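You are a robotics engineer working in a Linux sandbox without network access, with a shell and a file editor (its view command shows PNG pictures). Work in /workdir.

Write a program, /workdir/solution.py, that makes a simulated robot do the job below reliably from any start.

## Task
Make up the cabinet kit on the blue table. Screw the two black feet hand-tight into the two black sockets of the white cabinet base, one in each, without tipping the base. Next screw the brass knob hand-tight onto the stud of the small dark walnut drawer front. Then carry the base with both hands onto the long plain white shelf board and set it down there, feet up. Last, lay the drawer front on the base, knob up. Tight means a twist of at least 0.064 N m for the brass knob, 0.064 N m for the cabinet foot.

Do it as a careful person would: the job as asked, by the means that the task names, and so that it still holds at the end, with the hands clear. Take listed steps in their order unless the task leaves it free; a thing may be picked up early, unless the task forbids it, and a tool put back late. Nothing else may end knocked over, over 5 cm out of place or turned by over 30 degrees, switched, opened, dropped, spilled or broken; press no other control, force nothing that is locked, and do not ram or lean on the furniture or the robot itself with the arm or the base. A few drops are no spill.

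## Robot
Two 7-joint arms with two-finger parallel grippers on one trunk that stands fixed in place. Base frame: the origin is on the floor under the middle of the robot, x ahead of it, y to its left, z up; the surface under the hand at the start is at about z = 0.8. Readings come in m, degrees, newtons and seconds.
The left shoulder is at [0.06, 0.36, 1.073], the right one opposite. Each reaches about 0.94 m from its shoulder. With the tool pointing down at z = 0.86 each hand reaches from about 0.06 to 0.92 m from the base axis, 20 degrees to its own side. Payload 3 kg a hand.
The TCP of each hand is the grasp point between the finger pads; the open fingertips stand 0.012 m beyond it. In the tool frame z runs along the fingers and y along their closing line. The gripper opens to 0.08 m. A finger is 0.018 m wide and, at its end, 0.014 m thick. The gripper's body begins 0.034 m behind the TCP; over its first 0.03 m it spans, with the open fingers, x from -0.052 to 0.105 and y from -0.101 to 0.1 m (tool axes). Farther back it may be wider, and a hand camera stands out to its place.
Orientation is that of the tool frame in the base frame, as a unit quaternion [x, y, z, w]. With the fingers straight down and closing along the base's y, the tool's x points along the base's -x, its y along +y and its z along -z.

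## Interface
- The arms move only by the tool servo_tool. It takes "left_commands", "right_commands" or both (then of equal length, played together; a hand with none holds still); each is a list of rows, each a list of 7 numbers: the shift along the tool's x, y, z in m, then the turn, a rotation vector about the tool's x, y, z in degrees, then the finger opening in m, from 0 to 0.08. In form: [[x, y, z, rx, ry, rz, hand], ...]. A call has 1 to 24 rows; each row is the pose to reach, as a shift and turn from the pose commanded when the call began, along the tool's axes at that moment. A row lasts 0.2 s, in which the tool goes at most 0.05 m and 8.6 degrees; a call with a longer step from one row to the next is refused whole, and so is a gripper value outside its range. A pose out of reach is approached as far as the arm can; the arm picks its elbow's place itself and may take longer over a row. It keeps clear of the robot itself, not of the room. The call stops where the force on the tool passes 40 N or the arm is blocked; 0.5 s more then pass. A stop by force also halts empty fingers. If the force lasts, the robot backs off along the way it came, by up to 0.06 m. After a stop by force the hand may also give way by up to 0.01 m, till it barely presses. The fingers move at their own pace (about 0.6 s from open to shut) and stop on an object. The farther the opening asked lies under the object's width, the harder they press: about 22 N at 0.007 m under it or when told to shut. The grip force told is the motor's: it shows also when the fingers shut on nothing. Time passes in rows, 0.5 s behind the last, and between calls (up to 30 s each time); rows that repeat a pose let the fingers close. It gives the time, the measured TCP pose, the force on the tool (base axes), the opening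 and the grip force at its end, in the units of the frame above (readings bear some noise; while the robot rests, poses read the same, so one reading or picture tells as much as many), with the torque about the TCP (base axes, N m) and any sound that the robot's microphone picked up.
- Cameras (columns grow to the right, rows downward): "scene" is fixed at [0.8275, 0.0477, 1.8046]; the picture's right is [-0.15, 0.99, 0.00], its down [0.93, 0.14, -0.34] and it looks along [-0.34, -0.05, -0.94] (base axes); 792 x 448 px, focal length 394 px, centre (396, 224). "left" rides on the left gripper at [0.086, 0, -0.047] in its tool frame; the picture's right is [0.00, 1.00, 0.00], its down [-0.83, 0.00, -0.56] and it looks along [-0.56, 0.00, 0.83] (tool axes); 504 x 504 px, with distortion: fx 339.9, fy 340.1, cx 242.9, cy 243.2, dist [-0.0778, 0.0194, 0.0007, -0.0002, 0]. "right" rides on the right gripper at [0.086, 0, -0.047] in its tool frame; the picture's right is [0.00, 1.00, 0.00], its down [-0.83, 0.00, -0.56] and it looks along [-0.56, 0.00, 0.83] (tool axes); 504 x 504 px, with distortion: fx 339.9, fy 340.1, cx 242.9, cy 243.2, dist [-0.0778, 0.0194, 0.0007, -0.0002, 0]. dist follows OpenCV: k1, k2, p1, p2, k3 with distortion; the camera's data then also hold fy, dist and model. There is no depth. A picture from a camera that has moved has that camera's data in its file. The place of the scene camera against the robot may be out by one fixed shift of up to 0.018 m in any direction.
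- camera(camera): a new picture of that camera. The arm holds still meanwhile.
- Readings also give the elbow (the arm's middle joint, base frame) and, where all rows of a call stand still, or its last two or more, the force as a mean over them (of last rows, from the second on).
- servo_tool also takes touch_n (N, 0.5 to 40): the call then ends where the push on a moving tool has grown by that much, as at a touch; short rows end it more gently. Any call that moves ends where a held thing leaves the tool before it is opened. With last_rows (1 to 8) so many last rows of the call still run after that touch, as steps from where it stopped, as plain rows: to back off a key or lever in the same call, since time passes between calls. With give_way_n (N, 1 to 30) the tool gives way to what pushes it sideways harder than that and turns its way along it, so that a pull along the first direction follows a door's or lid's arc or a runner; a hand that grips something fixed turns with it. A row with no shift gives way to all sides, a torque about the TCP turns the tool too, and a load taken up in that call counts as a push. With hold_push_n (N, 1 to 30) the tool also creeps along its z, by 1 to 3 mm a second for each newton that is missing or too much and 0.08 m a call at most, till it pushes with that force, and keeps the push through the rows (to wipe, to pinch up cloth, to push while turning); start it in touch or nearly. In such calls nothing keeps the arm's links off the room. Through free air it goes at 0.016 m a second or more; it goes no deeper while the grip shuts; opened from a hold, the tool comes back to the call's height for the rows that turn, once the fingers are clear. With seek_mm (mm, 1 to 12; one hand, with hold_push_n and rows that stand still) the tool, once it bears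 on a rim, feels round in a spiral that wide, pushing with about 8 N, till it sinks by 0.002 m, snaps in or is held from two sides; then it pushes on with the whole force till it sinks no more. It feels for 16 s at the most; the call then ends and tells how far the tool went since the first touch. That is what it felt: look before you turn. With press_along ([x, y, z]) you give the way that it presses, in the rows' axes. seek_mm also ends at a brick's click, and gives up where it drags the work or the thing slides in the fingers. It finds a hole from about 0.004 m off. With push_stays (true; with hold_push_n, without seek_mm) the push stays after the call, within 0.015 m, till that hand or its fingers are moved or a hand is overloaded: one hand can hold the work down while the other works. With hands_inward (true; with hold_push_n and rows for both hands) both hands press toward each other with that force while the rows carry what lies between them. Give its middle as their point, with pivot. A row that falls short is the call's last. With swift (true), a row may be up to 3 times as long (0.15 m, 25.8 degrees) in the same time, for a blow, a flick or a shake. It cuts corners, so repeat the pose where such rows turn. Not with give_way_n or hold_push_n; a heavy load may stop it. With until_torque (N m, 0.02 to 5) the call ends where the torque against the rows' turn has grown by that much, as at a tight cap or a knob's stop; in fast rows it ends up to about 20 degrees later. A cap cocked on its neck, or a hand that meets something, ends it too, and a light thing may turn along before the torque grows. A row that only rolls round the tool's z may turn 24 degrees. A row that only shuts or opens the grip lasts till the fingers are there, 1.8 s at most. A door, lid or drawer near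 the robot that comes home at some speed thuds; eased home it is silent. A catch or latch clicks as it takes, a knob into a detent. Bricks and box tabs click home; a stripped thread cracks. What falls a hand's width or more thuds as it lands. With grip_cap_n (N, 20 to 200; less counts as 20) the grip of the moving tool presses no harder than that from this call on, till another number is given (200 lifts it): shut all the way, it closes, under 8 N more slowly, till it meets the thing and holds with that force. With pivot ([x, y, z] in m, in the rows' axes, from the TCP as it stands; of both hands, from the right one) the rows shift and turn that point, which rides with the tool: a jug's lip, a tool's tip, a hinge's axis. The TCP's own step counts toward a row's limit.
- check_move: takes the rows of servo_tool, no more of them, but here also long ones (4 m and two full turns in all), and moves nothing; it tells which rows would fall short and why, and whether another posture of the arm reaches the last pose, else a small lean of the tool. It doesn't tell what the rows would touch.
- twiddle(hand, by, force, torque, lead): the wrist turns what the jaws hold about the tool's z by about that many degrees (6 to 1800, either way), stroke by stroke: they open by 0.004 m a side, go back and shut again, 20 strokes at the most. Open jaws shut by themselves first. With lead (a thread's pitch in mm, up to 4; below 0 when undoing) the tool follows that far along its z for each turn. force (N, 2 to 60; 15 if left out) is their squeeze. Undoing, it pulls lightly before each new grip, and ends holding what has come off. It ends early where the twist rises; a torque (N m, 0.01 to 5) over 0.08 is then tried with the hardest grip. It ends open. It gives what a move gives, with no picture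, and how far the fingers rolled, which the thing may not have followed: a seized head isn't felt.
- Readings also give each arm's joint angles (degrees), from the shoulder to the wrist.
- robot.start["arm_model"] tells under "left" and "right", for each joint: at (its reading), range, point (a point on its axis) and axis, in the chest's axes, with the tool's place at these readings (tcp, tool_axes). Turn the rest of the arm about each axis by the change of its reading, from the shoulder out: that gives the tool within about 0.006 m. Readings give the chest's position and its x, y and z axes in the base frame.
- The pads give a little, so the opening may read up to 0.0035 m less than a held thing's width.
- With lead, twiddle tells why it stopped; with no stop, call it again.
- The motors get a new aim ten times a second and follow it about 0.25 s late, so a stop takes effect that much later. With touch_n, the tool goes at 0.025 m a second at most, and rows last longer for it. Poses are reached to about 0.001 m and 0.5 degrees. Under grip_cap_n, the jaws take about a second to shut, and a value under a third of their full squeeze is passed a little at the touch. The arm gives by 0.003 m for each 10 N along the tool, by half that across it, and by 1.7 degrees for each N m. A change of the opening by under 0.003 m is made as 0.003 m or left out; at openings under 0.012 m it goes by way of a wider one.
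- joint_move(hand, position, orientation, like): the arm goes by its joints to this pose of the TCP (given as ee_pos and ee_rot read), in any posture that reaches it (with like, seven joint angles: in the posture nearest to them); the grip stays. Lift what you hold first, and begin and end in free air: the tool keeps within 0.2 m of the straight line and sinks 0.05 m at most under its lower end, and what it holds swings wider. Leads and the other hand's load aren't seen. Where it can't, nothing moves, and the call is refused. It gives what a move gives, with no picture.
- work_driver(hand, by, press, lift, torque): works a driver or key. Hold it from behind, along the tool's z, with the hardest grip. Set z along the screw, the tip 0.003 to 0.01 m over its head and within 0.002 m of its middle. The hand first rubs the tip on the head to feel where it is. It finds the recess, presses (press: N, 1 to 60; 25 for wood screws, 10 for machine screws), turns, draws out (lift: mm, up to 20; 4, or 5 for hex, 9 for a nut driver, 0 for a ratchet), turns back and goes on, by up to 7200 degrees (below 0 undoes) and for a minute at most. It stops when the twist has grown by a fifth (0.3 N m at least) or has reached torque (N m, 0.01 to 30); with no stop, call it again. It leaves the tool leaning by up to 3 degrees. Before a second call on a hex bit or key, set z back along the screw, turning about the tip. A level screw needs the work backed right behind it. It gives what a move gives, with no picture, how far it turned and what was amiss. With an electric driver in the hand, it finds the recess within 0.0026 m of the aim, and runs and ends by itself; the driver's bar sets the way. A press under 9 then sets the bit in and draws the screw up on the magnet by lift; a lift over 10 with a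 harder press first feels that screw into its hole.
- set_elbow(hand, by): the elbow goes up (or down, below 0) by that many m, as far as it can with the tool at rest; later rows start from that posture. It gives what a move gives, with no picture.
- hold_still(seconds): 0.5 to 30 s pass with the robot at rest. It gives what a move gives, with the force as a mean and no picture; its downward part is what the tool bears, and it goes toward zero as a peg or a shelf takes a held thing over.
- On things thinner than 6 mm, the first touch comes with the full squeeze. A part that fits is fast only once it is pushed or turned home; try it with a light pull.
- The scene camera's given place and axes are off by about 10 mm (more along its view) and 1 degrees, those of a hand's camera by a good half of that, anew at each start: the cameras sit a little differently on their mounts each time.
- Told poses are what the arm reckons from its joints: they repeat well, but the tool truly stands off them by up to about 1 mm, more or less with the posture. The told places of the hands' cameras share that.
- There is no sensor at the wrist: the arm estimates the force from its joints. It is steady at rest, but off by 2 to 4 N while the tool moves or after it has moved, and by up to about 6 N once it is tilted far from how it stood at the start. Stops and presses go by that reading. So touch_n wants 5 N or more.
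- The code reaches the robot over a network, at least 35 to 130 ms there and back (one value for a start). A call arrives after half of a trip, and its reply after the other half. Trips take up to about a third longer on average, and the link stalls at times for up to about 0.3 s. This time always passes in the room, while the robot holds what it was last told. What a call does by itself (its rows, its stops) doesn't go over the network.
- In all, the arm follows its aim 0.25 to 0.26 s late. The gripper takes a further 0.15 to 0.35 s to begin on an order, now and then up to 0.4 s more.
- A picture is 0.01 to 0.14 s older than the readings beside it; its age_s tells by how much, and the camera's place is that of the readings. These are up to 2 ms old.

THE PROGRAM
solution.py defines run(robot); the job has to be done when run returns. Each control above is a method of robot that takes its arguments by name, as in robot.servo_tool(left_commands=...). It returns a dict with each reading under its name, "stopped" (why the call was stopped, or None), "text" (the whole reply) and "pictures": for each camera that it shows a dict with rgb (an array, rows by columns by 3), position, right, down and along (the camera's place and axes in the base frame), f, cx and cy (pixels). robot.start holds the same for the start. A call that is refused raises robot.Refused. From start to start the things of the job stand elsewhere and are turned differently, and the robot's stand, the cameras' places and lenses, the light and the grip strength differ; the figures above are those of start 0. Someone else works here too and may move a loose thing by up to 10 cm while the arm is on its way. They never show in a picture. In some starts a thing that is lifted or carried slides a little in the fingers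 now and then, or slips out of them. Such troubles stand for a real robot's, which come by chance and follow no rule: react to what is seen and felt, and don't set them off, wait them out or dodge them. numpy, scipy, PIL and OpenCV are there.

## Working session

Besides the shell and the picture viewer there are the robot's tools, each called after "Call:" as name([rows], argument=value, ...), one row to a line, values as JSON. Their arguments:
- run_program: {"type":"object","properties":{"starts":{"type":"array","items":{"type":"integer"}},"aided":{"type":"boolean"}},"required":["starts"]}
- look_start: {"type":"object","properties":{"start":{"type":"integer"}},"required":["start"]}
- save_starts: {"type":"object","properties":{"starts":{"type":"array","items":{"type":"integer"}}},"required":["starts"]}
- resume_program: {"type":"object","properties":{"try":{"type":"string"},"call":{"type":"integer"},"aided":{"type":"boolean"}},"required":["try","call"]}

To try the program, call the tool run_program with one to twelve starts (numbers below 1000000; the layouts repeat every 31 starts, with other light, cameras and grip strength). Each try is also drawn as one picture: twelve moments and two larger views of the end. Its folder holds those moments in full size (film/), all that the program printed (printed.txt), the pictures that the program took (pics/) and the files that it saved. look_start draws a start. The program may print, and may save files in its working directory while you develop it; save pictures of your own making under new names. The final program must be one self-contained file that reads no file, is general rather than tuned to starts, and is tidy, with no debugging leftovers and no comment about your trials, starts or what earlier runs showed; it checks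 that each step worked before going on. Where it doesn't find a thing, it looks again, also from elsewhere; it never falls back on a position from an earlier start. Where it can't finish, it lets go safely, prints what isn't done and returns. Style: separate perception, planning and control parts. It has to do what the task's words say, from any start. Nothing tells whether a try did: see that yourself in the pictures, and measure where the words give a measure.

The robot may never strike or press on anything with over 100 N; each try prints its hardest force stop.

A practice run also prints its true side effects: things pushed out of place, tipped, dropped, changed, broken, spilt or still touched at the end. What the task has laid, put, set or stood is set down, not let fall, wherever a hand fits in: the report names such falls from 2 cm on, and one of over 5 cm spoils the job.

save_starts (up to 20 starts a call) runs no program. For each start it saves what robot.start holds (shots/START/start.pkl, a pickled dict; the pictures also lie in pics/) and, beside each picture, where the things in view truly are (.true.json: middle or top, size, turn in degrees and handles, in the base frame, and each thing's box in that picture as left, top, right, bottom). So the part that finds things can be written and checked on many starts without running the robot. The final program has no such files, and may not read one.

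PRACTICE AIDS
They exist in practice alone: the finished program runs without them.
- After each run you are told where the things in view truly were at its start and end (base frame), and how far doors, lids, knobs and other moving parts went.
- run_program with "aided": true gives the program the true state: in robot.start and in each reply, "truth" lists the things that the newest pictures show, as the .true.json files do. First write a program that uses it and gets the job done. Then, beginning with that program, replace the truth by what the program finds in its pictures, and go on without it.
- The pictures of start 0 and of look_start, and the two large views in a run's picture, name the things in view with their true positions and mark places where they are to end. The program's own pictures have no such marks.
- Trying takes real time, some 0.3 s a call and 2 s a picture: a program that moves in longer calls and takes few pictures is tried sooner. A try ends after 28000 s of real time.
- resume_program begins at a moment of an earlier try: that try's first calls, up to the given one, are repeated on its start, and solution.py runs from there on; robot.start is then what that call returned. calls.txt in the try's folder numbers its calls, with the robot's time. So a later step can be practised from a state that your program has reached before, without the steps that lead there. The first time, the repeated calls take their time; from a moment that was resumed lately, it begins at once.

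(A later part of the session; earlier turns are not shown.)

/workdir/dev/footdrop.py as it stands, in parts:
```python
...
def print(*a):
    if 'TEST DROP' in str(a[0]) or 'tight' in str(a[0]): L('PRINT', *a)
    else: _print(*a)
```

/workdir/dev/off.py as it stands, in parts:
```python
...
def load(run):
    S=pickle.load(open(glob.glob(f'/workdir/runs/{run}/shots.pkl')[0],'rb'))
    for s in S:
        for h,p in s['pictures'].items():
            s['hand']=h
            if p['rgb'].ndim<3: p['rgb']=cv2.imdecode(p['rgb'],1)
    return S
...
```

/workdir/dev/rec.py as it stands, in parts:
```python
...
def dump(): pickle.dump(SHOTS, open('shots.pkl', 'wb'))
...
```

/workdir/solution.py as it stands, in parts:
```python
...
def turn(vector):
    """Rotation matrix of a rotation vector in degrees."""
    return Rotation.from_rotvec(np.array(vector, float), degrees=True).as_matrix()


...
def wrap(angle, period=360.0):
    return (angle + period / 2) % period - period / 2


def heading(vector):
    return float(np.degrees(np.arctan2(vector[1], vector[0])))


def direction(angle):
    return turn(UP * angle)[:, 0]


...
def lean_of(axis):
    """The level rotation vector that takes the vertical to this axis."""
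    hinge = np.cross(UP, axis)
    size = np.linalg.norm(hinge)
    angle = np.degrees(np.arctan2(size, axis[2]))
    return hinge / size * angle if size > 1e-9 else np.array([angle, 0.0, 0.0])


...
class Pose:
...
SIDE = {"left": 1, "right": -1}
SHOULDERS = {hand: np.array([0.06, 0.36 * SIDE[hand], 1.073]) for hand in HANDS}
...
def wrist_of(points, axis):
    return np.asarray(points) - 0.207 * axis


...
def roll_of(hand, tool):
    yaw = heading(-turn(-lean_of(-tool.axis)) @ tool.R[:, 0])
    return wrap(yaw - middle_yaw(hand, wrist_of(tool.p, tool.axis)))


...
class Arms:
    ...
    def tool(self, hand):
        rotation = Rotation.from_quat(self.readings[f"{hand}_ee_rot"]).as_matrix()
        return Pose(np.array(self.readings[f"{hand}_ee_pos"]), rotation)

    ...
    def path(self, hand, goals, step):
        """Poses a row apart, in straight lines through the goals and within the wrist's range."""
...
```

```bash
cd /workdir && for s in 25 3; do echo == $s; n=$(grep -n 'fell short' runs/056_start$s/log.txt | head -1 | cut -d: -f1); sed -n "$((n-14)),$((n+22))p" runs/056_start$s/log.txt | grep -v truth | cut -c1-260; done
```

```text
== 25
  [105] t 246.3 11 {'touch_n': 10} r [0.6222, -0.2599, 0.836] roll -9/-61 lean 25.1 F [0.4, -2.5, 0.2] Tz -0.03 w 0.0799  
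  [106] t 248.3 1  r [0.6223, -0.26, 0.8361] roll -9/-61 lean 25.1 F [0.3, -2.5, 0.3] Tz -0.04 w 0.0551  
route_to
  [107] t 252.8 19  r [0.6771, -0.2286, 0.8875] roll 8/-17 lean 54.1 F [-3.0, -2.4, -1.8] Tz 0.07 w 0.0551  
set_down
  [108] t 255.1 11 {'touch_n': 6} r [0.678, -0.2282, 0.8747] roll 8/-17 lean 54.0 F [-1.3, 0.3, -0.8] Tz -0.13 w 0.0551  TOUCH
    touch 1.2
release
  [109] t 256.3 1  r [0.678, -0.2282, 0.8747] roll 8/-17 lean 54.0 F [-1.3, 0.0, -1.2] Tz -0.14 w 0.0799  
  [110] t 257.2 3  r [0.6801, -0.2199, 0.8819] roll 7/-13 lean 53.9 F [-2.5, 0.5, -0.5] Tz -0.17 w 0.0799  
SETBACK in release a hand fell short of its goal
SETBACK in set_down a hand fell short of its goal
SETBACK in stand_up a hand fell short of its goal
SETBACK in fit_part a hand fell short of its goal
PRINT Setback: a hand fell short of its goal
let_go
survey
  [111] t 258.6 23  l [0.5004, 0.334, 1.1265] roll 48/36 lean 11.3 F [2.0, 0.7, -0.6] Tz -0.03 w 0.0799 r [0.6794, -0.2219, 0.9502] roll 7/-12 lean 54.3 F [-1.7, -1.0, -1.3] Tz -0.32 w 0.0799  
SETBACK in survey a hand fell short of its goal
PRINT Setback: a hand fell short of its goal
let_go
survey
  [112] t 263.4 21  l [0.5001, 0.2, 1.2202] roll 61/70 lean 34.1 F [0.4, -1.5, -0.1] Tz -0.08 w 0.0799 r [0.4993, -0.2424, 1.2199] roll -57/-120 lean 33.8 F [0.3, -2.8, -1.8] Tz -0.55 w 0.0799  
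  [113] shot 44 left
  [114] shot 45 right
  [115] t 265.9 7  l [0.67, 0.2007, 1.1597] roll 59/73 lean 18.1 F [1.1, -1.7, 0.2] Tz 0.0 w 0.0799 r [0.6698, -0.2394, 1.16] roll -55/-89 lean 18.0 F [-2.5, -0.7, -1.1] Tz -0.33 w 0.0799  
  [116] shot 46 left
  [117] shot 47 right
  [118] t 270.4 18  l [0.6802, 0.2394, 1.1504] roll -28/-12 lean 20.0 F [0.2, -0.4, 0.5] Tz 0.08 w 0.0799 r [0.6801, -0.2796, 1.1486] roll 31/2 lean 19.6 F [-0.7, 0.4, -1.2] Tz -0.18 w 0.0799  
  [119] shot 48 left
  [120] shot 49 right
  [121] t 273.4 10  l [0.7403, 0.1808, 1.0798] roll 11/28 lean 4.9 F [1.7, -0.5, 0.0] Tz 0.11 w 0.0799 r [0.7399, -0.2201, 1.0805] roll -7/-36 lean 5.1 F [-0.3, -0.5, -0.2] Tz -0.27 w 0.0799  
  [122] shot 50 left
== 3
  scene [] 13.0 s | shelf [ 0.3515 -0.1004  0.8   ] 89.8 tilt 0.0 | base [ 0.6884 -0.1312  0.8   ] 2.7 tilt 0.0 | drawer front [0.7912 0.1777 0.8   ] 32.2 tilt 0.0 | foot [ 0.7797 -0.3008  0.8   ] tilt 0 like 0.86 | foot [ 0.5388 -0.1646  0.8156] tilt 69 like 
PRINT Next: screw in a foot of the base.
fit_part base
stand_up right foot
take right foot
  [66] t 158.4 22  l [0.4994, 0.3993, 1.0803] roll 40/36 lean 0.2 F [0.7, 1.6, 1.3] Tz 0.13 w 0.08 r [0.4396, -0.171, 0.8872] roll 103/2 lean 35.1 F [-0.8, -2.6, 1.7] Tz 0.42 w 0.08  
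  [67] shot 29 right
    fallen foot 0.92 [ 0.1 -0.5 -0.4]
  [68] t 161.5 12 {'touch_n': 10} r [0.4723, -0.1694, 0.8411] roll 107/-27 lean 34.8 F [1.3, -2.0, 1.9] Tz 0.37 w 0.08  
  [69] t 163.2 1  r [0.4723, -0.1693, 0.8412] roll 107/-27 lean 34.8 F [1.2, -1.9, 1.9] Tz 0.4 w 0.0551  
route_to
  [70] t 166.8 23  r [0.5347, -0.276, 0.8779] roll 116/-35 lean 14.3 F [-0.4, -2.7, 0.1] Tz 0.31 w 0.0551  
SETBACK in stand_up a hand fell short of its goal
SETBACK in fit_part a hand fell short of its goal
PRINT Setback: a hand fell short of its goal
let_go
  [71] t 167.6 1  r [0.5347, -0.2757, 0.8779] roll 116/-35 lean 14.3 F [0.0, -2.5, -0.3] Tz 0.31 w 0.0551  
route_to
  [72] t 169.2 13  r [0.5058, -0.2598, 0.8728] roll 119/-2 lean 25.6 F [0.7, -1.0, 0.3] Tz 0.28 w 0.0551  
  [73] t 170.6 20 {'touch_n': 6} r [0.5065, -0.2604, 0.869] roll 119/18 lean 24.9 F [-0.8, -2.4, 0.8] Tz 0.14 w 0.0551  
release
  [74] t 171.8 1  r [0.5066, -0.2605, 0.869] roll 119/18 lean 24.9 F [-0.8, -2.4, 1.2] Tz 0.13 w 0.08  
  [75] t 173.0 3  r [0.4835, -0.2652, 0.9195] roll 119/-3 lean 24.9 F [-2.6, -1.9, 0.4] Tz 0.04 w 0.08  
survey
  [76] t 175.0 24  l [0.4995, 0.2325, 1.1961] roll 58/59 lean 28.2 F [-0.8, 0.3, -0.5] Tz -0.06 w 0.08 r [0.4851, -0.2622, 0.9943] roll 103/-60 lean 20.7 F [1.3, -0.8, 1.2] Tz 0.16 w 0.08  
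  [77] t 175.0 11  l [0.4995, 0.2325, 1.1961] roll 58/59 lean 28.2 F [-0.8, 0.3, -0.5] Tz -0.06 w 0.08 r [0.4851, -0.2622, 0.9943] roll 103/-60 lean 20.7 F [1.3, -0.8, 1.2] Tz 0.16 w 0.08  
SETBACK in survey a move was refused: row 1 steps farther than a row can; nothing moved
PRINT Setback: a move was refused: row 1 steps farther than a row can; nothing moved
let_go
survey
  [78] t 176.0 24  l [0.4998, 0.2006, 1.221] roll 61/65 lean 33.8 F [-1.8, 1.9, 0.4] Tz 0.14 w 0.08 r [0.4848, -0.2617, 0.9964] roll 102/-62 lean 21.0 F [-0.7, -3.1, -0.6] Tz 0.47 w 0.08  
  [79] t 176.0 8  l [0.4998, 0.2006, 1.221] roll 61/65 lean 33.8 F [-1.8, 1.9, 0.4] Tz 0.14 w 0.08 r [0.4848, -0.2617, 0.9964] roll 102/-62 lean 21.0 F [-0.7, -3.1, -0.6] Tz 0.47 w 0.08  
```

```bash
cd /workdir && cat > /tmp/j.py <<'E'
import pickle,sys,numpy as np
np.set_printoptions(precision=3,suppress=True,linewidth=200)
S=pickle.load(open(f'runs/056_start{sys.argv[1]}/shots.pkl','rb'))
for i,s in enumerate(S):
    if 'right_joint angles' in s and i>=int(sys.argv[2]): print(i,s['time'],s['right_ee_pos'],s['right_joint angles'],s['right_elbow'])
E
python3 /tmp/j.py 3 0; echo; python3 /tmp/j.py 25 36; python3 - <<'E'
import pickle,glob
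s=pickle.load(open(sorted(glob.glob('/workdir/shots/*/start.pkl'))[0],'rb'))
for k,v in s['arm_model']['right'].items(): print(k,v)
print([k for k in s['arm_model']])
E
sed -n 60,80p runs/056_start3/calls.txt | cut -c1-250
```

```text
1 5.1 [0.4996, -0.2397, 1.2203] [4.9, 4.2, 7.1, 89.5, 7.0, 119.3, 13.8] [0.163, -0.3409, 1.382]
3 9.1 [0.6705, -0.2397, 1.1585] [5.6, 26.3, 6.2, 66.9, 1.1, 104.7, 11.6] [0.2722, -0.33, 1.3203]
5 13.5 [0.6791, -0.2801, 1.1512] [2.2, 14.7, 13.0, 88.2, -23.0, 83.8, -70.9] [0.2169, -0.3351, 1.3579]
6 30.1 [0.6298, -0.3002, 0.9269] [-13.6, 16.1, 19.9, 121.5, -7.4, 43.7, -185.1] [0.224, -0.371, 1.355]
7 35.6 [0.631, -0.3008, 0.8829] [-12.8, 20.9, 18.8, 122.3, -10.6, 38.0, -182.9] [0.247, -0.3749, 1.3402]
9 50.8 [0.4992, -0.2395, 1.2198] [-8.4, 4.5, 21.1, 89.6, 6.6, 119.3, 14.7] [0.165, -0.345, 1.382]
11 53.1 [0.6705, -0.2398, 1.161] [-5.9, 27.5, 22.9, 66.7, -5.6, 104.9, 15.5] [0.2761, -0.35, 1.318]
13 57.4 [0.6801, -0.2802, 1.1499] [-11.7, 16.3, 29.5, 88.0, -27.3, 84.8, -68.6] [0.222, -0.3519, 1.356]
14 75.8 [0.4495, -0.2108, 0.8897] [-50.0, -5.4, 76.8, 166.7, 11.9, -9.7, 4.8] [0.1148, -0.3, 1.3889]
16 93.5 [0.5013, -0.2397, 1.2203] [-106.3, -11.6, 110.8, 88.4, 13.8, 121.5, 5.2] [0.1601, -0.293, 1.377]
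18 95.8 [0.67, -0.2397, 1.1589] [-133.1, -39.0, 119.3, 64.7, 31.3, 111.3, -5.8] [0.27, -0.2412, 1.293]
20 100.1 [0.68, -0.2801, 1.1505] [-120.3, -22.4, 123.6, 89.2, -1.4, 79.8, -84.2] [0.2008, -0.254, 1.3479]
21 112.7 [0.6074, -0.3344, 0.9273] [-134.5, -15.6, 136.9, 126.6, 15.3, 42.9, -200.9] [0.2011, -0.2978, 1.3611]
22 118.6 [0.6058, -0.3347, 0.883] [-138.4, -20.7, 141.4, 127.6, 21.3, 37.7, -204.6] [0.223, -0.284, 1.3461]
24 133.2 [0.4998, -0.2404, 1.2204] [-111.6, -8.4, 118.5, 89.1, 11.5, 120.5, 7.6] [0.1591, -0.3081, 1.3801]
26 135.5 [0.6705, -0.2401, 1.1599] [-135.5, -36.3, 125.0, 65.1, 27.8, 109.9, -3.9] [0.2679, -0.25, 1.2999]
28 139.8 [0.6797, -0.2795, 1.1499] [-123.5, -20.5, 128.3, 89.5, -3.9, 79.5, -82.9] [0.202, -0.264, 1.351]
29 158.4 [0.4396, -0.171, 0.8872] [-113.1, 0.4, 134.1, 151.9, -117.8, 11.6, -47.1] [0.136, -0.333, 1.389]

36 200.0 [0.6465, -0.3304, 0.881] [105.1, -74.1, -103.4, 116.6, -48.3, 51.1, -64.8] [0.2179, -0.6379, 1.1409]
38 221.5 [0.5003, -0.241, 1.22] [120.1, -19.1, -96.2, 89.7, -3.9, 118.7, 27.6] [0.1869, -0.416, 1.3691]
40 224.0 [0.6694, -0.2395, 1.1595] [150.8, -41.3, -114.0, 65.3, -28.9, 110.2, 28.8] [0.3011, -0.408, 1.2879]
42 228.6 [0.68, -0.2806, 1.1499] [136.6, -38.1, -100.1, 85.3, -53.5, 99.3, -55.0] [0.2659, -0.443, 1.3129]
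43 243.3 [0.6042, -0.2728, 0.8854] [112.6, -44.4, -113.2, 133.8, -71.5, 21.4, 14.6] [0.2241, -0.5572, 1.2759]
45 263.4 [0.4993, -0.2424, 1.2199] [136.5, -76.6, -58.7, 84.9, -38.3, 138.0, 74.5] [0.3239, -0.514, 1.188]
47 265.9 [0.6698, -0.2394, 1.16] [150.6, -72.1, -69.3, 61.1, -69.6, 130.4, 44.0] [0.352, -0.436, 1.198]
49 270.4 [0.6801, -0.2796, 1.1486] [140.5, -71.5, -69.6, 83.3, -88.0, 125.9, -46.8] [0.3328, -0.485, 1.201]
51 273.4 [0.7399, -0.2201, 1.0805] [150.5, -79.2, -72.4, 69.0, -86.5, 115.3, -8.5] [0.3651, -0.442, 1.1569]
53 276.9 [0.6197, -0.4198, 1.1506] [118.8, -81.4, -59.7, 90.1, -71.9, 126.8, 48.4] [0.27, -0.594, 1.161]
55 281.9 [0.4804, -0.2398, 1.1199] [120.8, -83.7, -56.1, 125.1, -68.8, 121.8, -29.1] [0.2769, -0.5901, 1.153]
56 304.3 [0.6787, -0.2356, 0.9268] [128.8, -82.4, -87.7, 102.2, -81.9, 90.7, -150.2] [0.3199, -0.5521, 1.118]
57 310.1 [0.6805, -0.2361, 0.8835] [129.0, -81.2, -93.7, 102.7, -82.1, 84.5, -150.3] [0.321, -0.5518, 1.1159]
59 328.2 [0.5009, -0.2403, 1.2201] [120.0, -24.9, -92.0, 89.1, -7.3, 119.5, 32.4] [0.199, -0.4359, 1.358]
61 330.7 [0.6695, -0.2404, 1.1584] [149.7, -42.9, -111.4, 65.2, -30.4, 110.8, 29.9] [0.3039, -0.413, 1.2839]
63 335.3 [0.6801, -0.2807, 1.1507] [135.7, -41.6, -96.2, 85.1, -57.4, 101.6, -54.1] [0.2721, -0.452, 1.3038]
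65 338.2 [0.7404, -0.2192, 1.0793] [149.8, -52.6, -106.5, 71.2, -50.9, 93.9, -14.8] [0.329, -0.4251, 1.2461]
67 341.6 [0.6197, -0.42, 1.1511] [104.8, -31.6, -93.5, 95.0, -27.7, 93.0, 24.4] [0.1829, -0.5031, 1.3392]
69 346.5 [0.4795, -0.24, 1.1186] [97.2, -49.7, -58.9, 129.0, -48.4, 91.7, -44.4] [0.1569, -0.5631, 1.3101]
70 384.9 [0.491, -0.0027, 0.8916] [157.0, -41.8, -107.6, 129.4, -93.6, 64.2, -58.1] [0.302, -0.3769, 1.292]
72 414.6 [0.5007, -0.2402, 1.2195] [121.8, -39.7, -82.6, 88.3, -16.5, 122.4, 44.5] [0.2311, -0.4809, 1.3231]
74 417.0 [0.6695, -0.2392, 1.16] [147.5, -48.6, -101.9, 64.5, -37.9, 113.6, 33.4] [0.3131, -0.425, 1.269]
76 421.7 [0.6802, -0.2792, 1.1505] [135.6, -48.9, -89.2, 84.6, -64.9, 107.1, -51.3] [0.2871, -0.467, 1.2821]
78 424.6 [0.7398, -0.2201, 1.0797] [148.3, -58.2, -98.8, 70.6, -58.2, 97.9, -12.5] [0.3371, -0.435, 1.2291]
80 427.9 [0.6209, -0.4199, 1.1504] [106.3, -46.0, -84.6, 93.0, -40.2, 100.3, 32.6] [0.201, -0.5499, 1.298]
82 432.9 [0.4805, -0.2407, 1.1192] [106.0, -61.7, -60.0, 127.6, -56.3, 101.3, -38.2] [0.2, -0.589, 1.2591]
83 472.6 [0.4945, -0.0031, 0.8925] [159.9, -35.3, -113.2, 128.0, -83.8, 55.2, 117.4] [0.2819, -0.36, 1.3119]
at [4.98, 1.3, 2.04, 114.67, -0.07, 64.05, 7.02]
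range [[-164.0, 164.0], [-99.0, 99.0], [-164.0, 164.0], [6.0, 174.0], [-164.0, 164.0], [-33.0, 179.0], [-209.0, 119.0]]
point [[0.06, -0.36, 0.0], [0.06, -0.36, 0.0], [0.0671, -0.3594, 0.3159], [0.149, -0.3493, 0.3141], [0.5275, -0.3026, 0.2201], [0.5275, -0.3026, 0.2201], [0.6148, -0.2919, 0.1131]]
axis [[0.0, 0.0, 1.0], [-0.0868, 0.9962, 0.0], [0.0225, 0.002, 0.9997], [-0.1222, 0.9925, 0.0008], [0.8923, 0.1102, -0.4379], [-0.1227, 0.9924, -0.0003], [-0.0003, -0.0003, -1.0]]
slides [False, False, False, False, False, False, False]
tcp [0.6148, -0.2919, 0.0131]
tool_axes [[-1.0, -0.0005, 0.0003], [-0.0005, 1.0, -0.0003], [-0.0003, -0.0003, -1.0]]
['left', 'right']
60 135.5 s servo_tool
61 135.5 s camera
62 135.6 s camera
63 139.8 s servo_tool
64 139.9 s camera
65 139.9 s camera
66 158.4 s servo_tool
67 158.5 s camera
68 161.5 s servo_tool
69 163.2 s servo_tool
70 166.8 s servo_tool
71 167.6 s servo_tool
72 169.2 s servo_tool
73 170.6 s servo_tool
74 171.8 s servo_tool
75 173.0 s servo_tool
76 175.0 s servo_tool
77 176.0 s servo_tool
78 177.0 s servo_tool
79 178.5 s servo_tool
```

```bash
cd /workdir && grep -v truth runs/056_start25/log.txt | tail -42 | cut -c1-250
```

```text
  [175] t 417.0 7  l [0.6694, 0.1996, 1.1606] roll 58/40 lean 18.1 F [0.7, -1.2, 0.6] Tz 0.01 w 0.0799 r [0.6695, -0.2392, 1.16] roll -55/-78 lean 18.1 F [-1.7, -0.4, 0.1] Tz -0.31 w 0.0799  
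  [176] shot 73 left
  [177] shot 74 right
  [178] t 421.7 18  l [0.6804, 0.2399, 1.1506] roll -28/-43 lean 20.1 F [0.2, -0.3, -0.3] Tz -0.2 w 0.0799 r [0.6802, -0.2792, 1.1505] roll 31/6 lean 20.2 F [-1.5, -1.1, -1.3] Tz -0.15 w 0.0799  
  [179] shot 75 left
  [180] shot 76 right
  [181] t 424.6 10  l [0.7401, 0.1807, 1.0799] roll 11/-7 lean 5.0 F [0.4, 0.0, 1.4] Tz -0.01 w 0.0799 r [0.7398, -0.2201, 1.0797] roll -8/-32 lean 5.0 F [-2.0, -0.6, -2.1] Tz -0.25 w 0.0799  
  [182] shot 77 left
  [183] shot 78 right
  [184] t 427.9 12  l [0.6197, 0.3793, 1.1494] roll 52/31 lean 9.8 F [-0.1, -1.3, 0.3] Tz -0.02 w 0.0799 r [0.6209, -0.4199, 1.1504] roll -48/-78 lean 10.3 F [-1.8, -1.9, -1.1] Tz -0.29 w 0.0799  
  [185] shot 79 left
  [186] shot 80 right
  [187] t 432.9 20  l [0.4805, 0.2012, 1.12] roll -30/-52 lean 10.3 F [-0.2, -0.3, 0.4] Tz -0.1 w 0.0799 r [0.4805, -0.2407, 1.1192] roll 34/-7 lean 10.2 F [-0.2, -2.3, -1.5] Tz -0.23 w 0.0799  
  [188] shot 81 left
  [189] shot 82 right
  scene [] 32.8 s | shelf [ 0.3864 -0.0669  0.8   ] 98.5 tilt 0.0 | base [ 0.7493 -0.0482  0.8   ] 0.1 tilt 0.0 | drawer front [0.7882 0.2592 0.8   ] 101.0 tilt 0.0 | foot [ 0.8289 -0.248   0.8   ] tilt 0 like 0.91 | foot [ 0.5851 -0.0288  0.8148] ti
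PRINT Next: screw in a foot of the base.
fit_part base
stand_up right foot
take right foot
  [190] t 467.2 17  l [0.4996, 0.3999, 1.0791] roll 40/12 lean 0.3 F [0.4, -0.5, -1.5] Tz 0.06 w 0.0799  
  [191] t 472.6 23  r [0.4945, -0.0031, 0.8925] roll -109/-162 lean 29.9 F [-1.4, -2.1, -1.2] Tz -0.07 w 0.0799  
  [192] shot 83 right
    fallen foot 0.88 [-1.  -1.3 -0.3]
  [193] t 475.8 12 {'touch_n': 10} r [0.521, -0.0118, 0.8436] roll -108/-164 lean 30.1 F [-0.4, -0.8, 0.5] Tz -0.12 w 0.0799  
  [194] t 477.6 1  r [0.5209, -0.0117, 0.8437] roll -108/-164 lean 30.2 F [-0.3, -0.7, 0.4] Tz -0.11 w 0.0551  
route_to
  [195] t 481.7 19  r [0.5551, 0.1027, 0.8841] roll -113/-146 lean 22.8 F [-2.8, -0.9, -2.3] Tz -0.33 w 0.0551  
SETBACK in stand_up a hand fell short of its goal
SETBACK in fit_part a hand fell short of its goal
PRINT Setback: a hand fell short of its goal
let_go
  [196] t 482.5 1  r [0.5552, 0.1025, 0.8843] roll -113/-146 lean 22.8 F [-2.5, -1.4, -3.1] Tz -0.31 w 0.0551  
route_to
  [197] t 485.4 11  r [0.5216, -0.0115, 0.8672] roll -108/-161 lean 30.0 F [2.1, -0.9, -1.1] Tz -0.41 w 0.0551  
  [198] t 488.9 16 {'touch_n': 6} r [0.5211, -0.0108, 0.844] roll -108/-162 lean 30.0 F [-0.9, -2.1, 0.3] Tz -0.07 w 0.0551  TOUCH
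    touch -0.2
release
  [199] t 490.1 1  r [0.5212, -0.0108, 0.844] roll -108/-162 lean 30.0 F [-1.0, -2.1, -0.1] Tz -0.09 w 0.0799  
  [200] t 491.3 3  r [0.4953, -0.003, 0.8912] roll -111/-162 lean 30.0 F [0.1, -0.9, -1.9] Tz -0.16 w 0.0799  
  [201] t 494.9 14  l [0.4996, 0.3995, 1.0801] roll 40/12 lean 0.2 F [1.1, -0.3, -0.3] Tz -0.1 w 0.0799 r [0.4987, -0.4401, 1.0797] roll -35/-85 lean 0.4 F [-1.3, -0.3, -1.4] Tz -0.21 w 0.0799  
PRINT Not done: screw in a foot of the base; screw in a foot of the base.
```

```bash
cd /workdir && for s in 17 8; do echo == $s; grep -v truth runs/056_start$s/log.txt | grep -v -e ' shot ' -e '^SETBACK in \(fit_part\|stand_up\)' | grep -B7 -A1 -e 'PRINT Setback: a hand' -e 'PRINT Setback: the right' -e 'passed' | cut -c1-200; done
```

```text
== 17
stand_up right foot
take right foot
  [261] t 557.2 17  l [0.5004, 0.4007, 1.079] roll 40/57 lean 0.6 F [1.8, -1.4, -2.3] Tz -0.13 w 0.0799 r [0.8531, -0.1424, 0.8902] roll -22/-43 lean 15.1 F [-0.4, 0.8, 0.6] Tz -0.17 w 0.0797  
    fallen foot 0.73 [0.2 1.1 0.5]
  [263] t 559.9 12 {'touch_n': 10} r [0.8601, -0.1377, 0.8503] roll -23/-43 lean 15.0 F [0.1, -0.6, 2.5] Tz -0.11 w 0.0797  
  [264] t 560.6 3 {'touch_n': 10} r [0.8604, -0.1378, 0.849] roll -23/-43 lean 15.1 F [0.0, -0.9, 1.9] Tz -0.18 w 0.0797  
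SETBACK in take a hand fell short of its goal
PRINT Setback: a hand fell short of its goal
let_go
survey
  [265] t 562.9 16  l [0.5003, 0.3333, 1.1252] roll 48/59 lean 11.1 F [1.2, -0.7, -1.5] Tz -0.06 w 0.0799 r [0.8598, -0.1375, 0.9592] roll -23/-43 lean 15.0 F [1.3, 0.3, 1.0] Tz -0.1 w 0.0797  
SETBACK in survey a hand fell short of its goal
PRINT Setback: a hand fell short of its goal
let_go
--
    fallen foot 0.61 [ 0.3  1.2 -0.8]
  [287] t 622.1 12 {'touch_n': 10} r [0.8614, -0.13, 0.835] roll -31/-29 lean 24.0 F [1.0, -0.2, 0.0] Tz -0.19 w 0.0797  
  [288] t 623.8 1  r [0.8614, -0.1298, 0.8351] roll -31/-29 lean 24.0 F [1.1, -0.2, -0.2] Tz -0.19 w 0.0547  
route_to
  [289] t 629.2 24  r [0.7711, -0.305, 0.8519] roll 91/108 lean 24.4 F [1.9, 1.4, 8.2] Tz -0.08 w 0.0468  
  [290] t 630.6 4  r [0.7213, -0.2857, 0.8517] roll 89/109 lean 24.3 F [3.2, -0.1, 17.3] Tz -0.12 w 0.0468  
  [291] t 631.3 1  r [0.7212, -0.2858, 0.8517] roll 89/109 lean 24.4 F [7.0, -0.9, 27.0] Tz -0.24 w 0.0468  
PRINT Setback: a hand fell short of its goal
let_go
  [292] t 632.1 1  r [0.7211, -0.2857, 0.8517] roll 89/109 lean 24.4 F [6.1, -1.2, 27.5] Tz -0.22 w 0.0468  
route_to
  [293] t 633.2 24  r [0.7247, -0.2874, 0.8565] roll 90/109 lean 24.3 F [0.5, -1.7, 12.8] Tz -0.09 w 0.0403  stopped in row 3 (right hand): the force on the tool passed its limit at 46 N (the readings
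  [294] t 634.2 15 {'touch_n': 6} r [0.7246, -0.2892, 0.8631] roll 90/109 lean 24.7 F [0.1, -2.1, 12.0] Tz -0.3 w 0.0142  TOUCH
--
  [364] t 808.6 11 {'touch_n': 10} r [0.6879, -0.1672, 0.8566] roll -42/-52 lean 24.6 F [-0.1, 0.8, 2.6] Tz -0.04 w 0.0799  
  [365] t 810.5 1  r [0.6881, -0.1673, 0.8567] roll -42/-52 lean 24.6 F [0.1, 0.7, 2.6] Tz -0.03 w 0.0554  
route_to
  [366] t 815.8 19  r [0.6286, -0.3553, 0.8851] roll -45/-55 lean 44.4 F [3.1, -0.9, -4.0] Tz -0.23 w 0.0554  
set_down
  [367] t 817.5 11 {'touch_n': 6} r [0.6298, -0.3558, 0.8761] roll -45/-46 lean 44.0 F [2.3, -2.0, -0.6] Tz -0.14 w 0.0554  
SETBACK in set_down the right hand met nothing under it
PRINT Setback: the right hand met nothing under it
let_go
== 8
  [99] t 239.2 2  r [0.6029, -0.285, 0.8827] roll 145/162 lean 0.2 F [-0.1, 0.7, -1.2] Tz 0.04 w 0.0545  
    again foot 0.73 dz -3.1
    held [ 0.1 -0.9  3. ] tilt 0.3 err [-3.4 -0.  -3. ] 0
route_to
  [101] t 243.8 18  r [0.5793, -0.1071, 0.9224] roll 146/164 lean 17.5 F [-2.2, 2.5, 0.0] Tz -0.14 w 0.0545  
  [102] t 244.6 1  r [0.5791, -0.107, 0.922] roll 145/164 lean 17.9 F [-1.9, 2.9, -0.1] Tz -0.19 w 0.0545  
SETBACK in mate a hand fell short of its goal
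PRINT Setback: a hand fell short of its goal
let_go
--
stand_up right foot
take right foot
  [150] t 366.6 20  l [0.4985, 0.4009, 1.0801] roll 40/26 lean 0.2 F [-3.2, 0.3, -1.7] Tz 0.01 w 0.0799 r [0.4725, -0.1475, 0.8905] roll -63/-163 lean 30.0 F [1.3, 0.7, 0.8] Tz 0.1 w 0.0799  
    fallen foot 0.88 [ 1.1  2.  -0.4]
  [152] t 368.8 12 {'touch_n': 10} r [0.4875, -0.1438, 0.869] roll -62/-165 lean 29.4 F [-2.9, 0.5, 0.8] Tz -0.01 w 0.0799  
  [153] t 370.0 6 {'touch_n': 10} r [0.4916, -0.1424, 0.8621] roll -62/-164 lean 29.1 F [-1.0, 1.7, -1.3] Tz -0.02 w 0.0799  
SETBACK in take a hand fell short of its goal
PRINT Setback: a hand fell short of its goal
let_go
```

```bash
cd /workdir && cat > /tmp/j2.py <<'E'
import pickle,sys,glob,numpy as np
rows=[]
for f in sorted(glob.glob('runs/0[3-5]*/shots.pkl')):
    try: S=pickle.load(open(f,'rb'))
    except Exception as e: continue
    for i,s in enumerate(S):
        for h in ('left','right'):
            if h+'_joint angles' in s: rows.append((f.split('/')[1],i,h,s[h+'_ee_pos'],s[h+'_ee_rot'],s[h+'_joint angles'],s[h+'_elbow']))
pickle.dump(rows,open('/tmp/joints.pkl','wb')); print(len(rows), len({r[0] for r in rows}))
E
time python3 /tmp/j2.py
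```

```text
7231 65
real	0m3.819s
user	0m0.760s
sys	0m1.694s
```

```bash
cd /workdir && cat > /tmp/j3.py <<'E'
import pickle,sys,numpy as np
sys.path.insert(0,'/workdir')
from solution import *
np.set_printoptions(precision=3,suppress=True,linewidth=200)
rows=pickle.load(open('/tmp/joints.pkl','rb'))
# survey-1 postures
for grp in ('normal','stress'):
    A=np.array([np.array(r[5])*([1,1,1,1,1,1,1] if r[2]=='right' else [-1,1,-1,1,-1,1,1]) for r in rows if abs(r[3][2]-1.22)<0.004 and (r[0][:3] in('055','056'))==(grp=='stress')])
    print(grp,len(A)); print(np.percentile(A,[0,1,5,50,95,99,100],axis=0).round(0))
for r in rows:
    if r[0]=='056_start17' and r[2]=='right' and r[3][0]>0.84: print(r[1],r[3],r[5],r[6])
print('normal all')
A=np.array([np.array(r[5]) for r in rows if r[0][:3] not in('055','056')])
print(np.percentile(A,[0,0.2,1,5,50,95,99,99.8,100],axis=0).round(0))
E
python3 /tmp/j3.py
```

```text
normal 710
[[-124.  -73. -127.   80.  -42.  118.  -45.]
 [-114.  -68. -108.   81.  -39.  118.  -40.]
 [ -46.  -21.  -78.   86.  -14.  119.    2.]
 [   6.    5.  -14.   88.    1.  119.   15.]
 [  98.    9.   53.   90.    9.  124.   23.]
 [ 107.   17.  106.   90.   46.  148.   31.]
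 [ 129.   39.  133.   90.   48.  151.   47.]]
stress 690
[[-124.  -77. -138.   79.  -50.  118.  -45.]
 [-114.  -73. -136.   80.  -43.  118.  -45.]
 [-114.  -72. -132.   81.  -42.  119.  -44.]
 [   5.   -9.  -12.   87.   -5.  120.   13.]
 [ 122.   13.   87.   90.   48.  150.   28.]
 [ 125.   21.  110.   90.   48.  151.   40.]
 [ 138.   43.  133.   90.   48.  151.   74.]]
106 [0.8531, -0.1424, 0.8902] [163.5, -75.1, -116.7, 57.8, -62.0, 61.6, -2.2] [0.383, -0.379, 1.1189]
119 [0.8446, -0.1228, 0.8876] [41.0, 61.4, -34.7, 64.9, 13.9, 44.8, -15.9] [0.3251, -0.1919, 1.1641]
normal all
[[-147.  -84. -123.   48.  -93.   16. -208.]
 [-140.  -82. -106.   53.  -67.   33. -205.]
 [-131.  -73.  -46.   59.  -52.   37. -190.]
 [-114.  -50.  -23.   63.  -39.   43. -186.]
 [  -1.   23.   20.   87.   -4.   86.    5.]
 [  37.   54.   95.  119.   38.  120.   93.]
 [  58.   62.  127.  133.   64.  128.  107.]
 [ 148.   64.  140.  160.   76.  147.  113.]
 [ 161.   66.  147.  168.   81.  151.  119.]]
```

```bash
cd /workdir && cat > /tmp/j4.py <<'E'
import pickle,sys,numpy as np, collections
rows=pickle.load(open('/tmp/joints.pkl','rb'))
D=collections.defaultdict(list)
for r in rows:
    if abs(r[3][2]-1.22)<0.004: D[r[0],r[2]].append(round(r[5][2]))
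for run in sorted({k[0] for k in D}):
    if run[:3] in('055',): continue
    print(run, 'L',' '.join(map(str,D[run,'left'][:12])),'| R',' '.join(map(str,D[run,'right'][:12])))
E
python3 /tmp/j4.py
```

```text
030_start10 L 0 23 43 78 74 72 105 94 88 | R 5 12 20 29 32 36 43 54 56
030_start13 L 3 25 30 31 34 37 40 44 49 | R 6 12 20 29 38 51 76 105 120
030_start4 L 6 30 32 34 5 21 | R 7 13 21 30 39 50
030_start6 L 6 9 -18 -11 17 | R 5 12 18 1 9
030_start8 L -2 15 13 35 39 46 32 | R 6 12 20 28 38 50 73
030_start9 L 3 26 19 19 22 24 25 27 29 | R 4 11 17 27 37 49 72 107 121
031_start10 L 0 -14 -6 -7 25 | R 5 12 20 28 38
031_start13 L 3 26 48 78 87 33 | R 6 12 21 29 37 49
031_start15 L 2 24 26 31 35 42 52 62 72 104 | R 4 12 15 17 22 26 31 37 47 57
031_start8 L -2 -24 -46 16 20 58 30 | R 5 12 20 28 38 50 74
031_start9 L 3 -38 -32 -29 -26 -22 -20 -14 -11 -8 | R 4 11 17 27 36 49 75 106 119 133
032_start15 L 2 -35 8 | R 4 11 17
032_start16 L 5 23 6 20 | R 6 12 20 28
032_start17 L 1 -25 -18 25 | R 5 12 18 26
032_start19 L 8 31 40 97 78 | R 1 9 15 22 30
032_start20 L 5 8 -14 -39 4 | R 5 12 18 28 37
032_start9 L 3 26 33 | R 4 11 17
035_start104 L 0 8 15 23 25 30 40 31 35 | R 8 -13 -16 -22 -14 -7 -1 26 36
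035_start107 L 5 12 18 25 34 44 51 54 51 57 81 95 | R 6 14 20 -15 -18 -24 -17 -9 -2 7 31 44
035_start111 L 6 13 19 27 29 31 21 29 37 | R 3 -15 -19 -23 -16 -8 14 22 30
035_start116 L 6 13 19 26 27 32 22 23 | R 5 -14 -19 -25 -17 -9 14 22
035_start117 L 7 14 19 29 29 22 4 | R 4 -14 -18 -24 -17 6 13
035_start118 L 8 15 20 31 34 112 114 | R 5 -13 -16 -22 -15 -15 -7
035_start119 L 4 11 17 26 27 32 23 101 | R 1 -16 -19 -26 -19 -12 11 17
035_start120 L 8 14 20 27 28 17 17 | R 5 -13 -15 -21 -14 10 16
035_start121 L 4 12 18 25 29 91 102 | R 4 -17 -20 -26 -18 -21 -14
035_start122 L 1 9 15 23 34 21 27 | R 5 -12 -18 -26 -19 10 16
036_start128 L 9 15 23 31 31 18 37 | R 3 -18 -19 -26 -18 8 14
036_start133 L 7 14 19 29 34 127 77 | R 6 -14 -18 -25 -18 -23 -16
036_start137 L 7 14 19 29 24 14 -9 | R 4 -15 -20 -27 -19 8 15
036_start138 L 8 14 20 28 29 28 27 41 102 73 | R 2 -15 -17 -23 -16 -9 -2 5 1 9
036_start143 L 7 14 19 29 38 24 50 | R 4 -15 -19 -26 -18 8 14
036_start149 L 7 14 19 29 34 18 20 | R 8 -12 -15 -22 -16 8 14
036_start154 L 8 14 20 30 34 20 24 | R 6 -13 -15 -22 -15 15 24
040_start149 L 34 | R -16
041_start149 L 34 35 18 27 36 72 | R -16 -1 17 28 58 117
047_start5028 L 7 13 19 29 31 34 26 30 41 53 73 108 | R 4 -13 -21 -26 -18 -11 14 22 35 32 32 34
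048_start9002 L 22 | R 13
049_start9002 L 22 | R 13
050_start9002 L 22 38 | R 13 21
051_start9002 L 22 2 | R 13 20
052_start5028 L 30 32 29 41 53 | R 22 31 41 28 34
053_start111 L 6 13 18 26 29 33 22 55 | R 3 -15 -19 -25 -18 -8 15 23
053_start133 L 7 14 19 27 36 46 40 21 48 | R 6 -14 -19 -12 -111 -82 -85 -101 -77
053_start201 L 3 10 16 25 33 45 61 101 100 81 98 74 | R 4 15 97 126 92 13 -7 -14 -22 -14 13 21
053_start2017 L 4 11 17 26 28 32 25 11 | R 6 -14 -17 -22 -16 -8 19 29
053_start202 L 5 12 18 26 28 25 66 | R 6 -12 -20 -26 -18 9 15
053_start48 L 2 9 16 23 37 24 102 | R 5 -14 -20 -27 -20 9 16
053_start49 L 2 10 16 24 26 31 23 56 | R 6 -14 -19 -24 -17 -9 13 21
053_start5028 L 7 14 19 29 31 32 26 32 | R 4 -13 -21 -26 -18 -9 17 24
056_start11 L 1 9 15 23 31 40 53 72 108 118 127 131 | R 6 8 44 65 69 63 63 69 29 25 47 78
056_start17 L 1 9 15 23 31 41 56 75 105 118 128 132 | R 5 9 47 78 64 -97 -95 -122 -87 -86 -99 -98
056_start19 L 8 14 22 31 41 55 74 108 119 126 134 137 | R 1 16 20 70 87 76 90 84 38 36 38 -2
056_start25 L 5 12 18 25 34 44 60 102 96 | R 6 8 -96 -97 -97 -96 -59 -92 -83
056_start3 L -3 5 12 18 | R 7 21 111 118
056_start30 L 5 12 18 26 34 44 61 103 118 125 136 133 | R 0 0 40 78 81 80 78 34 36 39 9 5
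056_start8 L -2 6 13 18 26 33 43 60 104 117 127 134 | R 5 12 19 114 91 124 133 110 -110 -88 -86 -91
```

```bash
cd /workdir && cat > /tmp/j5.py <<'E'
import pickle,sys,numpy as np
sys.path.insert(0,'/workdir')
from solution import *
np.set_printoptions(precision=3,suppress=True,linewidth=200)
rows=pickle.load(open('/tmp/joints.pkl','rb'))
def forearm_of(hand, tool):
    wrist = wrist_of(tool.p, tool.axis) - SHOULDERS[hand]
    across = wrist - (wrist @ tool.axis) * tool.axis
    wrist -= 0.088 * across / np.linalg.norm(across)
    span = np.linalg.norm(wrist)
    dip = 12 + np.degrees(np.arccos(min((span**2 + 0.0476) / (0.786 * span), 1)))
    return turn(-lean_of(-tool.axis)) @ turn(dip * direction(heading(wrist) + 90)) @ wrist / span
out=[]
for r in rows:
    h=r[2]; t=Pose(np.array(r[3]),Rotation.from_quat(r[4]).as_matrix())
    if t.p[2]<1.0 and t.tilt<170:
        g=forearm_of(h,t); o=heading(wrist_of(t.p,t.axis)-SHOULDERS[h]); skew=wrap(heading(g)-o)
        real=SIDE[h]*(r[5][6]-(45 if h=='left' else -45))
        out.append((g@direction(o),r[0],r[1],h[0],t.p,round(180-t.tilt),'skew',round(-skew),round(real-roll_of(h,t)),'bend',round(np.degrees(np.arccos(-g[2]))),np.round(r[5]).astype(int)))
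print(len(out))
for o in sorted(out,key=lambda o:o[0])[:60]: print(round(o[0],2),*o[1:])
E
python3 /tmp/j5.py
```

```text
112
-0.85 056_start17 51 r [ 0.481 -0.225  0.872] 50 skew 176 -90 bend 58 [  94  -68 -104  157 -153   42  -93]
-0.81 056_start8 159 r [ 0.495 -0.235  0.87 ] 50 skew 170 -87 bend 56 [  92  -73 -106  154 -150   40 -104]
-0.65 056_start8 76 r [ 0.467 -0.163  0.891] 44 skew 168 -107 bend 42 [ 108  -44 -100  150 -143   23  -52]
-0.51 056_start8 50 r [ 0.464 -0.148  0.885] 40 skew -156 -139 bend 34 [-109   -7  135  143 -147    8  -19]
-0.48 056_start8 115 r [ 0.578 -0.209  0.884] 45 skew -147 -79 bend 35 [ 116  -53 -102  141 -129   53  -74]
-0.39 056_start8 130 r [ 0.588 -0.195  0.883] 45 skew -134 -80 bend 34 [ 125  -44 -107  138 -124   52  -65]
-0.37 056_start17 181 r [ 0.471 -0.415  0.884] 35 skew 141 100 bend 28 [ -64   -2   62  154  118   13 -133]
-0.35 056_start3 29 r [ 0.44  -0.171  0.887] 35 skew -140 -101 bend 27 [-113    0  134  152 -118   12  -47]
-0.26 056_start11 14 r [ 0.508 -0.121  0.875] 45 skew -115 -87 bend 38 [   5   12   26  141 -108   33  -42]
-0.24 056_start8 63 r [ 0.472 -0.147  0.89 ] 30 skew -148 -100 bend 17 [-121   -8  139  143 -111   -2  118]
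-0.21 055_start2 104 r [ 0.603 -0.186  0.889] 40 skew 119 -41 bend 26 [-36  32  40 136 -54 -13   4]
-0.16 056_start3 14 r [ 0.45  -0.211  0.89 ] 25 skew -151 8 bend 11 [-50  -5  77 167  12 -10   5]
-0.12 055_start14 316 r [ 0.496 -0.049  0.887] 35 skew -108 19 bend 23 [ -78  -30  125  145   31   -7 -158]
-0.12 055_start14 287 r [ 0.548 -0.033  0.88 ] 45 skew -102 -13 bend 34 [ -78  -46  118  137    1   -7 -116]
-0.09 055_start5 110 r [ 0.541 -0.065  0.88 ] 45 skew -99 -76 bend 35 [-100  -25  132  131  -84   15  -48]
-0.07 056_start11 44 r [ 0.484 -0.082  0.887] 35 skew -99 -69 bend 25 [-38  27  73 142 -98  43 -62]
-0.07 056_start11 29 r [ 0.514 -0.076  0.875] 45 skew -96 -71 bend 38 [ -25   31   64  137 -105   57  -49]
-0.06 056_start17 14 r [ 0.619 -0.266  0.855] 50 skew -95 -76 bend 43 [  5  22  12 129 -97  43 -40]
0.05 056_start30 110 r [ 0.561 -0.065  0.887] 40 skew -85 -63 bend 32 [ -29   41   68  128 -102   60  -60]
0.07 056_start25 43 r [ 0.604 -0.273  0.885] 25 skew 73 -49 bend 14 [ 113  -44 -113  134  -72   21   15]
0.09 055_start2 155 r [ 0.627 -0.224  0.869] 40 skew -80 -63 bend 34 [ -6  23  24 126 -86  40 -55]
0.16 056_start19 88 r [ 0.495 -0.327  0.883] 30 skew 71 51 bend 28 [ -33    1   35  152   68   27 -120]
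0.16 031_start13 14 l [0.64  0.172 0.854] 50 skew 77 -26 bend 46 [ -1  32  30 119 -93  57 -44]
0.17 056_start30 36 r [ 0.524 -0.016  0.872] 50 skew -76 -61 bend 47 [ -12   42   62  126 -103   76  -45]
0.22 056_start25 70 r [ 0.491 -0.003  0.892] 35 skew -66 -56 bend 32 [ 157  -42 -108  129  -94   64  -58]
0.25 031_start8 14 l [0.694 0.121 0.885] 30 skew -52 -130 bend 24 [ 21  30  -1 110  52  24 -85]
0.27 056_start17 132 r [ 0.706 -0.252  0.877] 40 skew -63 -51 bend 36 [  9  29   5 112 -71  38 -64]
0.28 056_start25 83 r [ 0.494 -0.003  0.892] 30 skew -56 -53 bend 30 [ 160  -35 -113  128  -84   55  117]
0.28 047_start5028 128 l [ 0.321 -0.03   0.903] 12 skew -1 -92 bend 16 [-82  -1 139 151   3  16  -2]
0.28 047_start5028 135 l [ 0.372 -0.001  0.903] 12 skew -1 -97 bend 16 [-76  -3 126 150  10  16  -7]
0.3 031_start8 21 l [0.595 0.101 0.853] 50 skew 67 -41 bend 50 [ 70  34 -37 121 -59  35 -50]
0.35 032_start17 14 r [0.683 0.124 0.885] 30 skew 30 0 bend 24 [ 16  49  26  88  -6  21 -30]
0.36 056_start17 91 r [ 0.511 -0.409  0.88 ] 30 skew 52 -40 bend 36 [  75  -66 -101  145  -61   40  -45]
0.37 055_start8 136 r [0.475 0.382 0.888] 39 skew 37 40 bend 27 [-97 -65 140  65  83  44 -74]
0.38 031_start10 21 l [0.585 0.102 0.873] 10 skew 0 -89 bend 22 [ 25  20   1 127  -1  22   3]
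0.45 056_start17 21 r [ 0.607 -0.229  0.87 ] 40 skew -52 -49 bend 46 [-24  32  50 122 -79  66 -43]
0.45 056_start30 95 r [ 0.511 -0.067  0.87 ] 50 skew -57 -49 bend 55 [ 25  23  22 126 -73  63 -37]
0.47 031_start8 37 l [0.574 0.097 0.864] 35 skew 47 -46 bend 43 [  5  27  30 120 -67  54 -50]
0.48 055_start8 99 l [0.476 0.394 0.887] 25 skew 38 -60 bend 37 [-25   0  26 150 -43  38 -54]
0.49 056_start19 21 r [ 0.583 -0.175  0.853] 50 skew -54 -49 bend 56 [  5  30  29 120 -75  68 -35]
0.51 055_start25 262 l [0.527 0.447 0.886] 20 skew 30 -113 bend 36 [-104  -38  103  141   32   36 -109]
0.51 055_start25 237 l [0.527 0.443 0.889] 25 skew 36 -136 bend 39 [-95 -83  95 137  70  64  48]
0.53 056_start30 80 r [ 0.623 -0.282  0.875] 30 skew 39 6 bend 42 [-51  34  54 126   6  32 -94]
0.54 056_start30 14 r [ 0.645 -0.167  0.854] 50 skew -50 -43 bend 58 [ 25  34   4 109 -66  60 -44]
0.55 053_start201 15 r [ 0.622 -0.288  0.866] 45 skew -47 -43 bend 55 [  1  27  18 119 -66  61 -42]
0.59 055_start25 104 l [0.528 0.426 0.869] 50 skew 47 -46 bend 60 [-32  22  40 132 -68  73 -29]
0.59 056_start11 107 r [ 0.541 -0.162  0.88 ] 40 skew -42 -45 bend 53 [-27  38  65 125 -76  79 -34]
0.59 035_start107 60 l [0.797 0.305 0.887] 12 skew 0 -71 bend 36 [-23  46  33  90 -34  42  19]
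0.6 055_start14 356 r [ 0.663 -0.264  0.875] 30 skew 34 41 bend 46 [-130  -42  126  110   72   68 -131]
0.61 036_start138 38 l [0.799 0.305 0.887] 12 skew 0 -78 bend 37 [-12  42  20  90 -21  39  12]
0.61 056_start25 36 r [ 0.646 -0.33   0.881] 35 skew 37 -31 bend 50 [ 105  -74 -103  117  -48   51  -65]
0.61 031_start13 21 l [0.639 0.129 0.854] 50 skew 45 -46 bend 60 [ -4  46  44 104 -83  82 -40]
0.62 035_start116 39 l [0.807 0.249 0.887] 12 skew 0 -79 bend 39 [ -8  45  20  86 -21  40  11]
0.63 032_start20 6 l [0.803 0.217 0.887] 12 skew 0 -88 bend 39 [ 8 43  4 86 -4 39  2]
0.64 053_start49 61 l [0.803 0.218 0.885] 12 skew 0 -80 bend 39 [ -4  45  18  85 -19  41  10]
0.64 053_start111 57 l [0.805 0.217 0.886] 12 skew 0 -78 bend 40 [ -6  46  22  84 -23  42  12]
0.64 035_start111 39 l [0.806 0.218 0.887] 12 skew 0 -78 bend 40 [ -6  46  22  84 -22  42  12]
0.64 035_start104 39 l [0.817 0.237 0.887] 12 skew 0 -81 bend 40 [ -4  47  17  82 -18  42  10]
0.65 051_start9002 8 l [0.747 0.185 0.867] 12 skew 11 -78 bend 41 [ 11  39   6  94 -20  42  72]
0.65 030_start6 21 r [ 0.697 -0.008  0.871] 15 skew 14 -7 bend 42 [  1  46  31  90 -14  41 -52]
```

```bash
cd /workdir && cat dev/ed.py dev/par.sh; cat dev/t48.py; cat dev/t46.py; nproc
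```

```text
A='/workdir/src/a_head.py';B='/workdir/src/b_perception.py';C='/workdir/src/c_planning.py';D='/workdir/src/d_control.py';E='/workdir/src/e_job.py';LOGF='/workdir/dev/log.py'
def sub(f,a,b):
    s=open(f).read(); assert s.count(a)==1,(f,a,s.count(a)); open(f,'w').write(s.replace(a,b))
def block(f,start,end,new):
    s=open(f).read(); i=s.index(start); j=s.index(end,i) if end else len(s); open(f,'w').write(s[:i]+new+s[j:])
cd /workdir/dev; export OMP_NUM_THREADS=1 OPENBLAS_NUM_THREADS=1; f=$1; shift
timeout 570 python3 $f 0 "$@" > /tmp/r1.txt 2>&1 & timeout 570 python3 $f 1 "$@" > /tmp/r2.txt 2>&1; wait; sort /tmp/r1.txt /tmp/r2.txt | paste - - -
from off import *
K=sum((pickle.load(open(f'/tmp/cases_{x}.pkl','rb')) for x in sys.argv[2]),[])
K=[k for k in K if len(k['shots'])==6]
for k in K[int(sys.argv[1])::2]:
    V,sc,part,count=opencase(k)
    for b in (BASE,FRONT): sc.loose[b.part]=find_parts(V,sc,b.part,len(sc.free_seats(b)))
    sc.clutter=find_clutter(V,sc); s=k['tag']+' '+part.name[0]
    for seat,pose,on in plan_pairings(sc,BASE if part is FOOT else FRONT):
        if plan_grasp(sc,part,pose): s+=' direct'; break
        t0=time.time(); pl=plan_standing_up(sc,part,pose,[])
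        if pl: s+=f" {pose.tilt:.0f}->{(pl[3]@pl[2].inverse()@pose).tilt:.0f} {pl[0][0]} w{pl[1].width} lean {180-pl[2].tilt:.0f},{180-pl[3].tilt:.0f} {time.time()-t0:.0f}s"; break
        s+=' NONE'
    print(s,flush=True)
from off import *
K=pickle.load(open('/tmp/falls.pkl','rb')); half=int(sys.argv[1])
for i,k in enumerate(K):
    if i%2!=half: continue
    sc=fallscene(k); n=[0,0,0]; W=[0]*5; marks=[]; t0=time.time(); worst=0
    for f in k['falls']:
        p=Pose(*f); sc.loose[FOOT].append(p); t1=time.time()
        plan=plan_standing_up(sc,FOOT,p,[]); sc.loose[FOOT].pop(); r=0; worst=max(worst,time.time()-t1)
        if plan is None:
            s2=fallscene(k); s2.loose[FOOT]=[p]; r=1 if sc.loose[FOOT] and plan_standing_up(s2,FOOT,p,[]) else 2
            marks.append((p.apply(np.vstack([vertices_of(FOOT.shape)[::2],np.linspace(0,0.07,15)[:,None]*UP])),(0,0,255) if r==2 else (255,255,255)))
        n[r]+=1
        if plan: W[[FOOT,FOOT_BY_STEM].index(plan[1])]+=1
    print(k["tag"],n,W,f"{time.time()-t0:.0f}s worst {worst:.0f}s"); cv2.imwrite(f'/tmp/f{i}.png',relief_im(sc,marks)[130:470,40:460])
2
```

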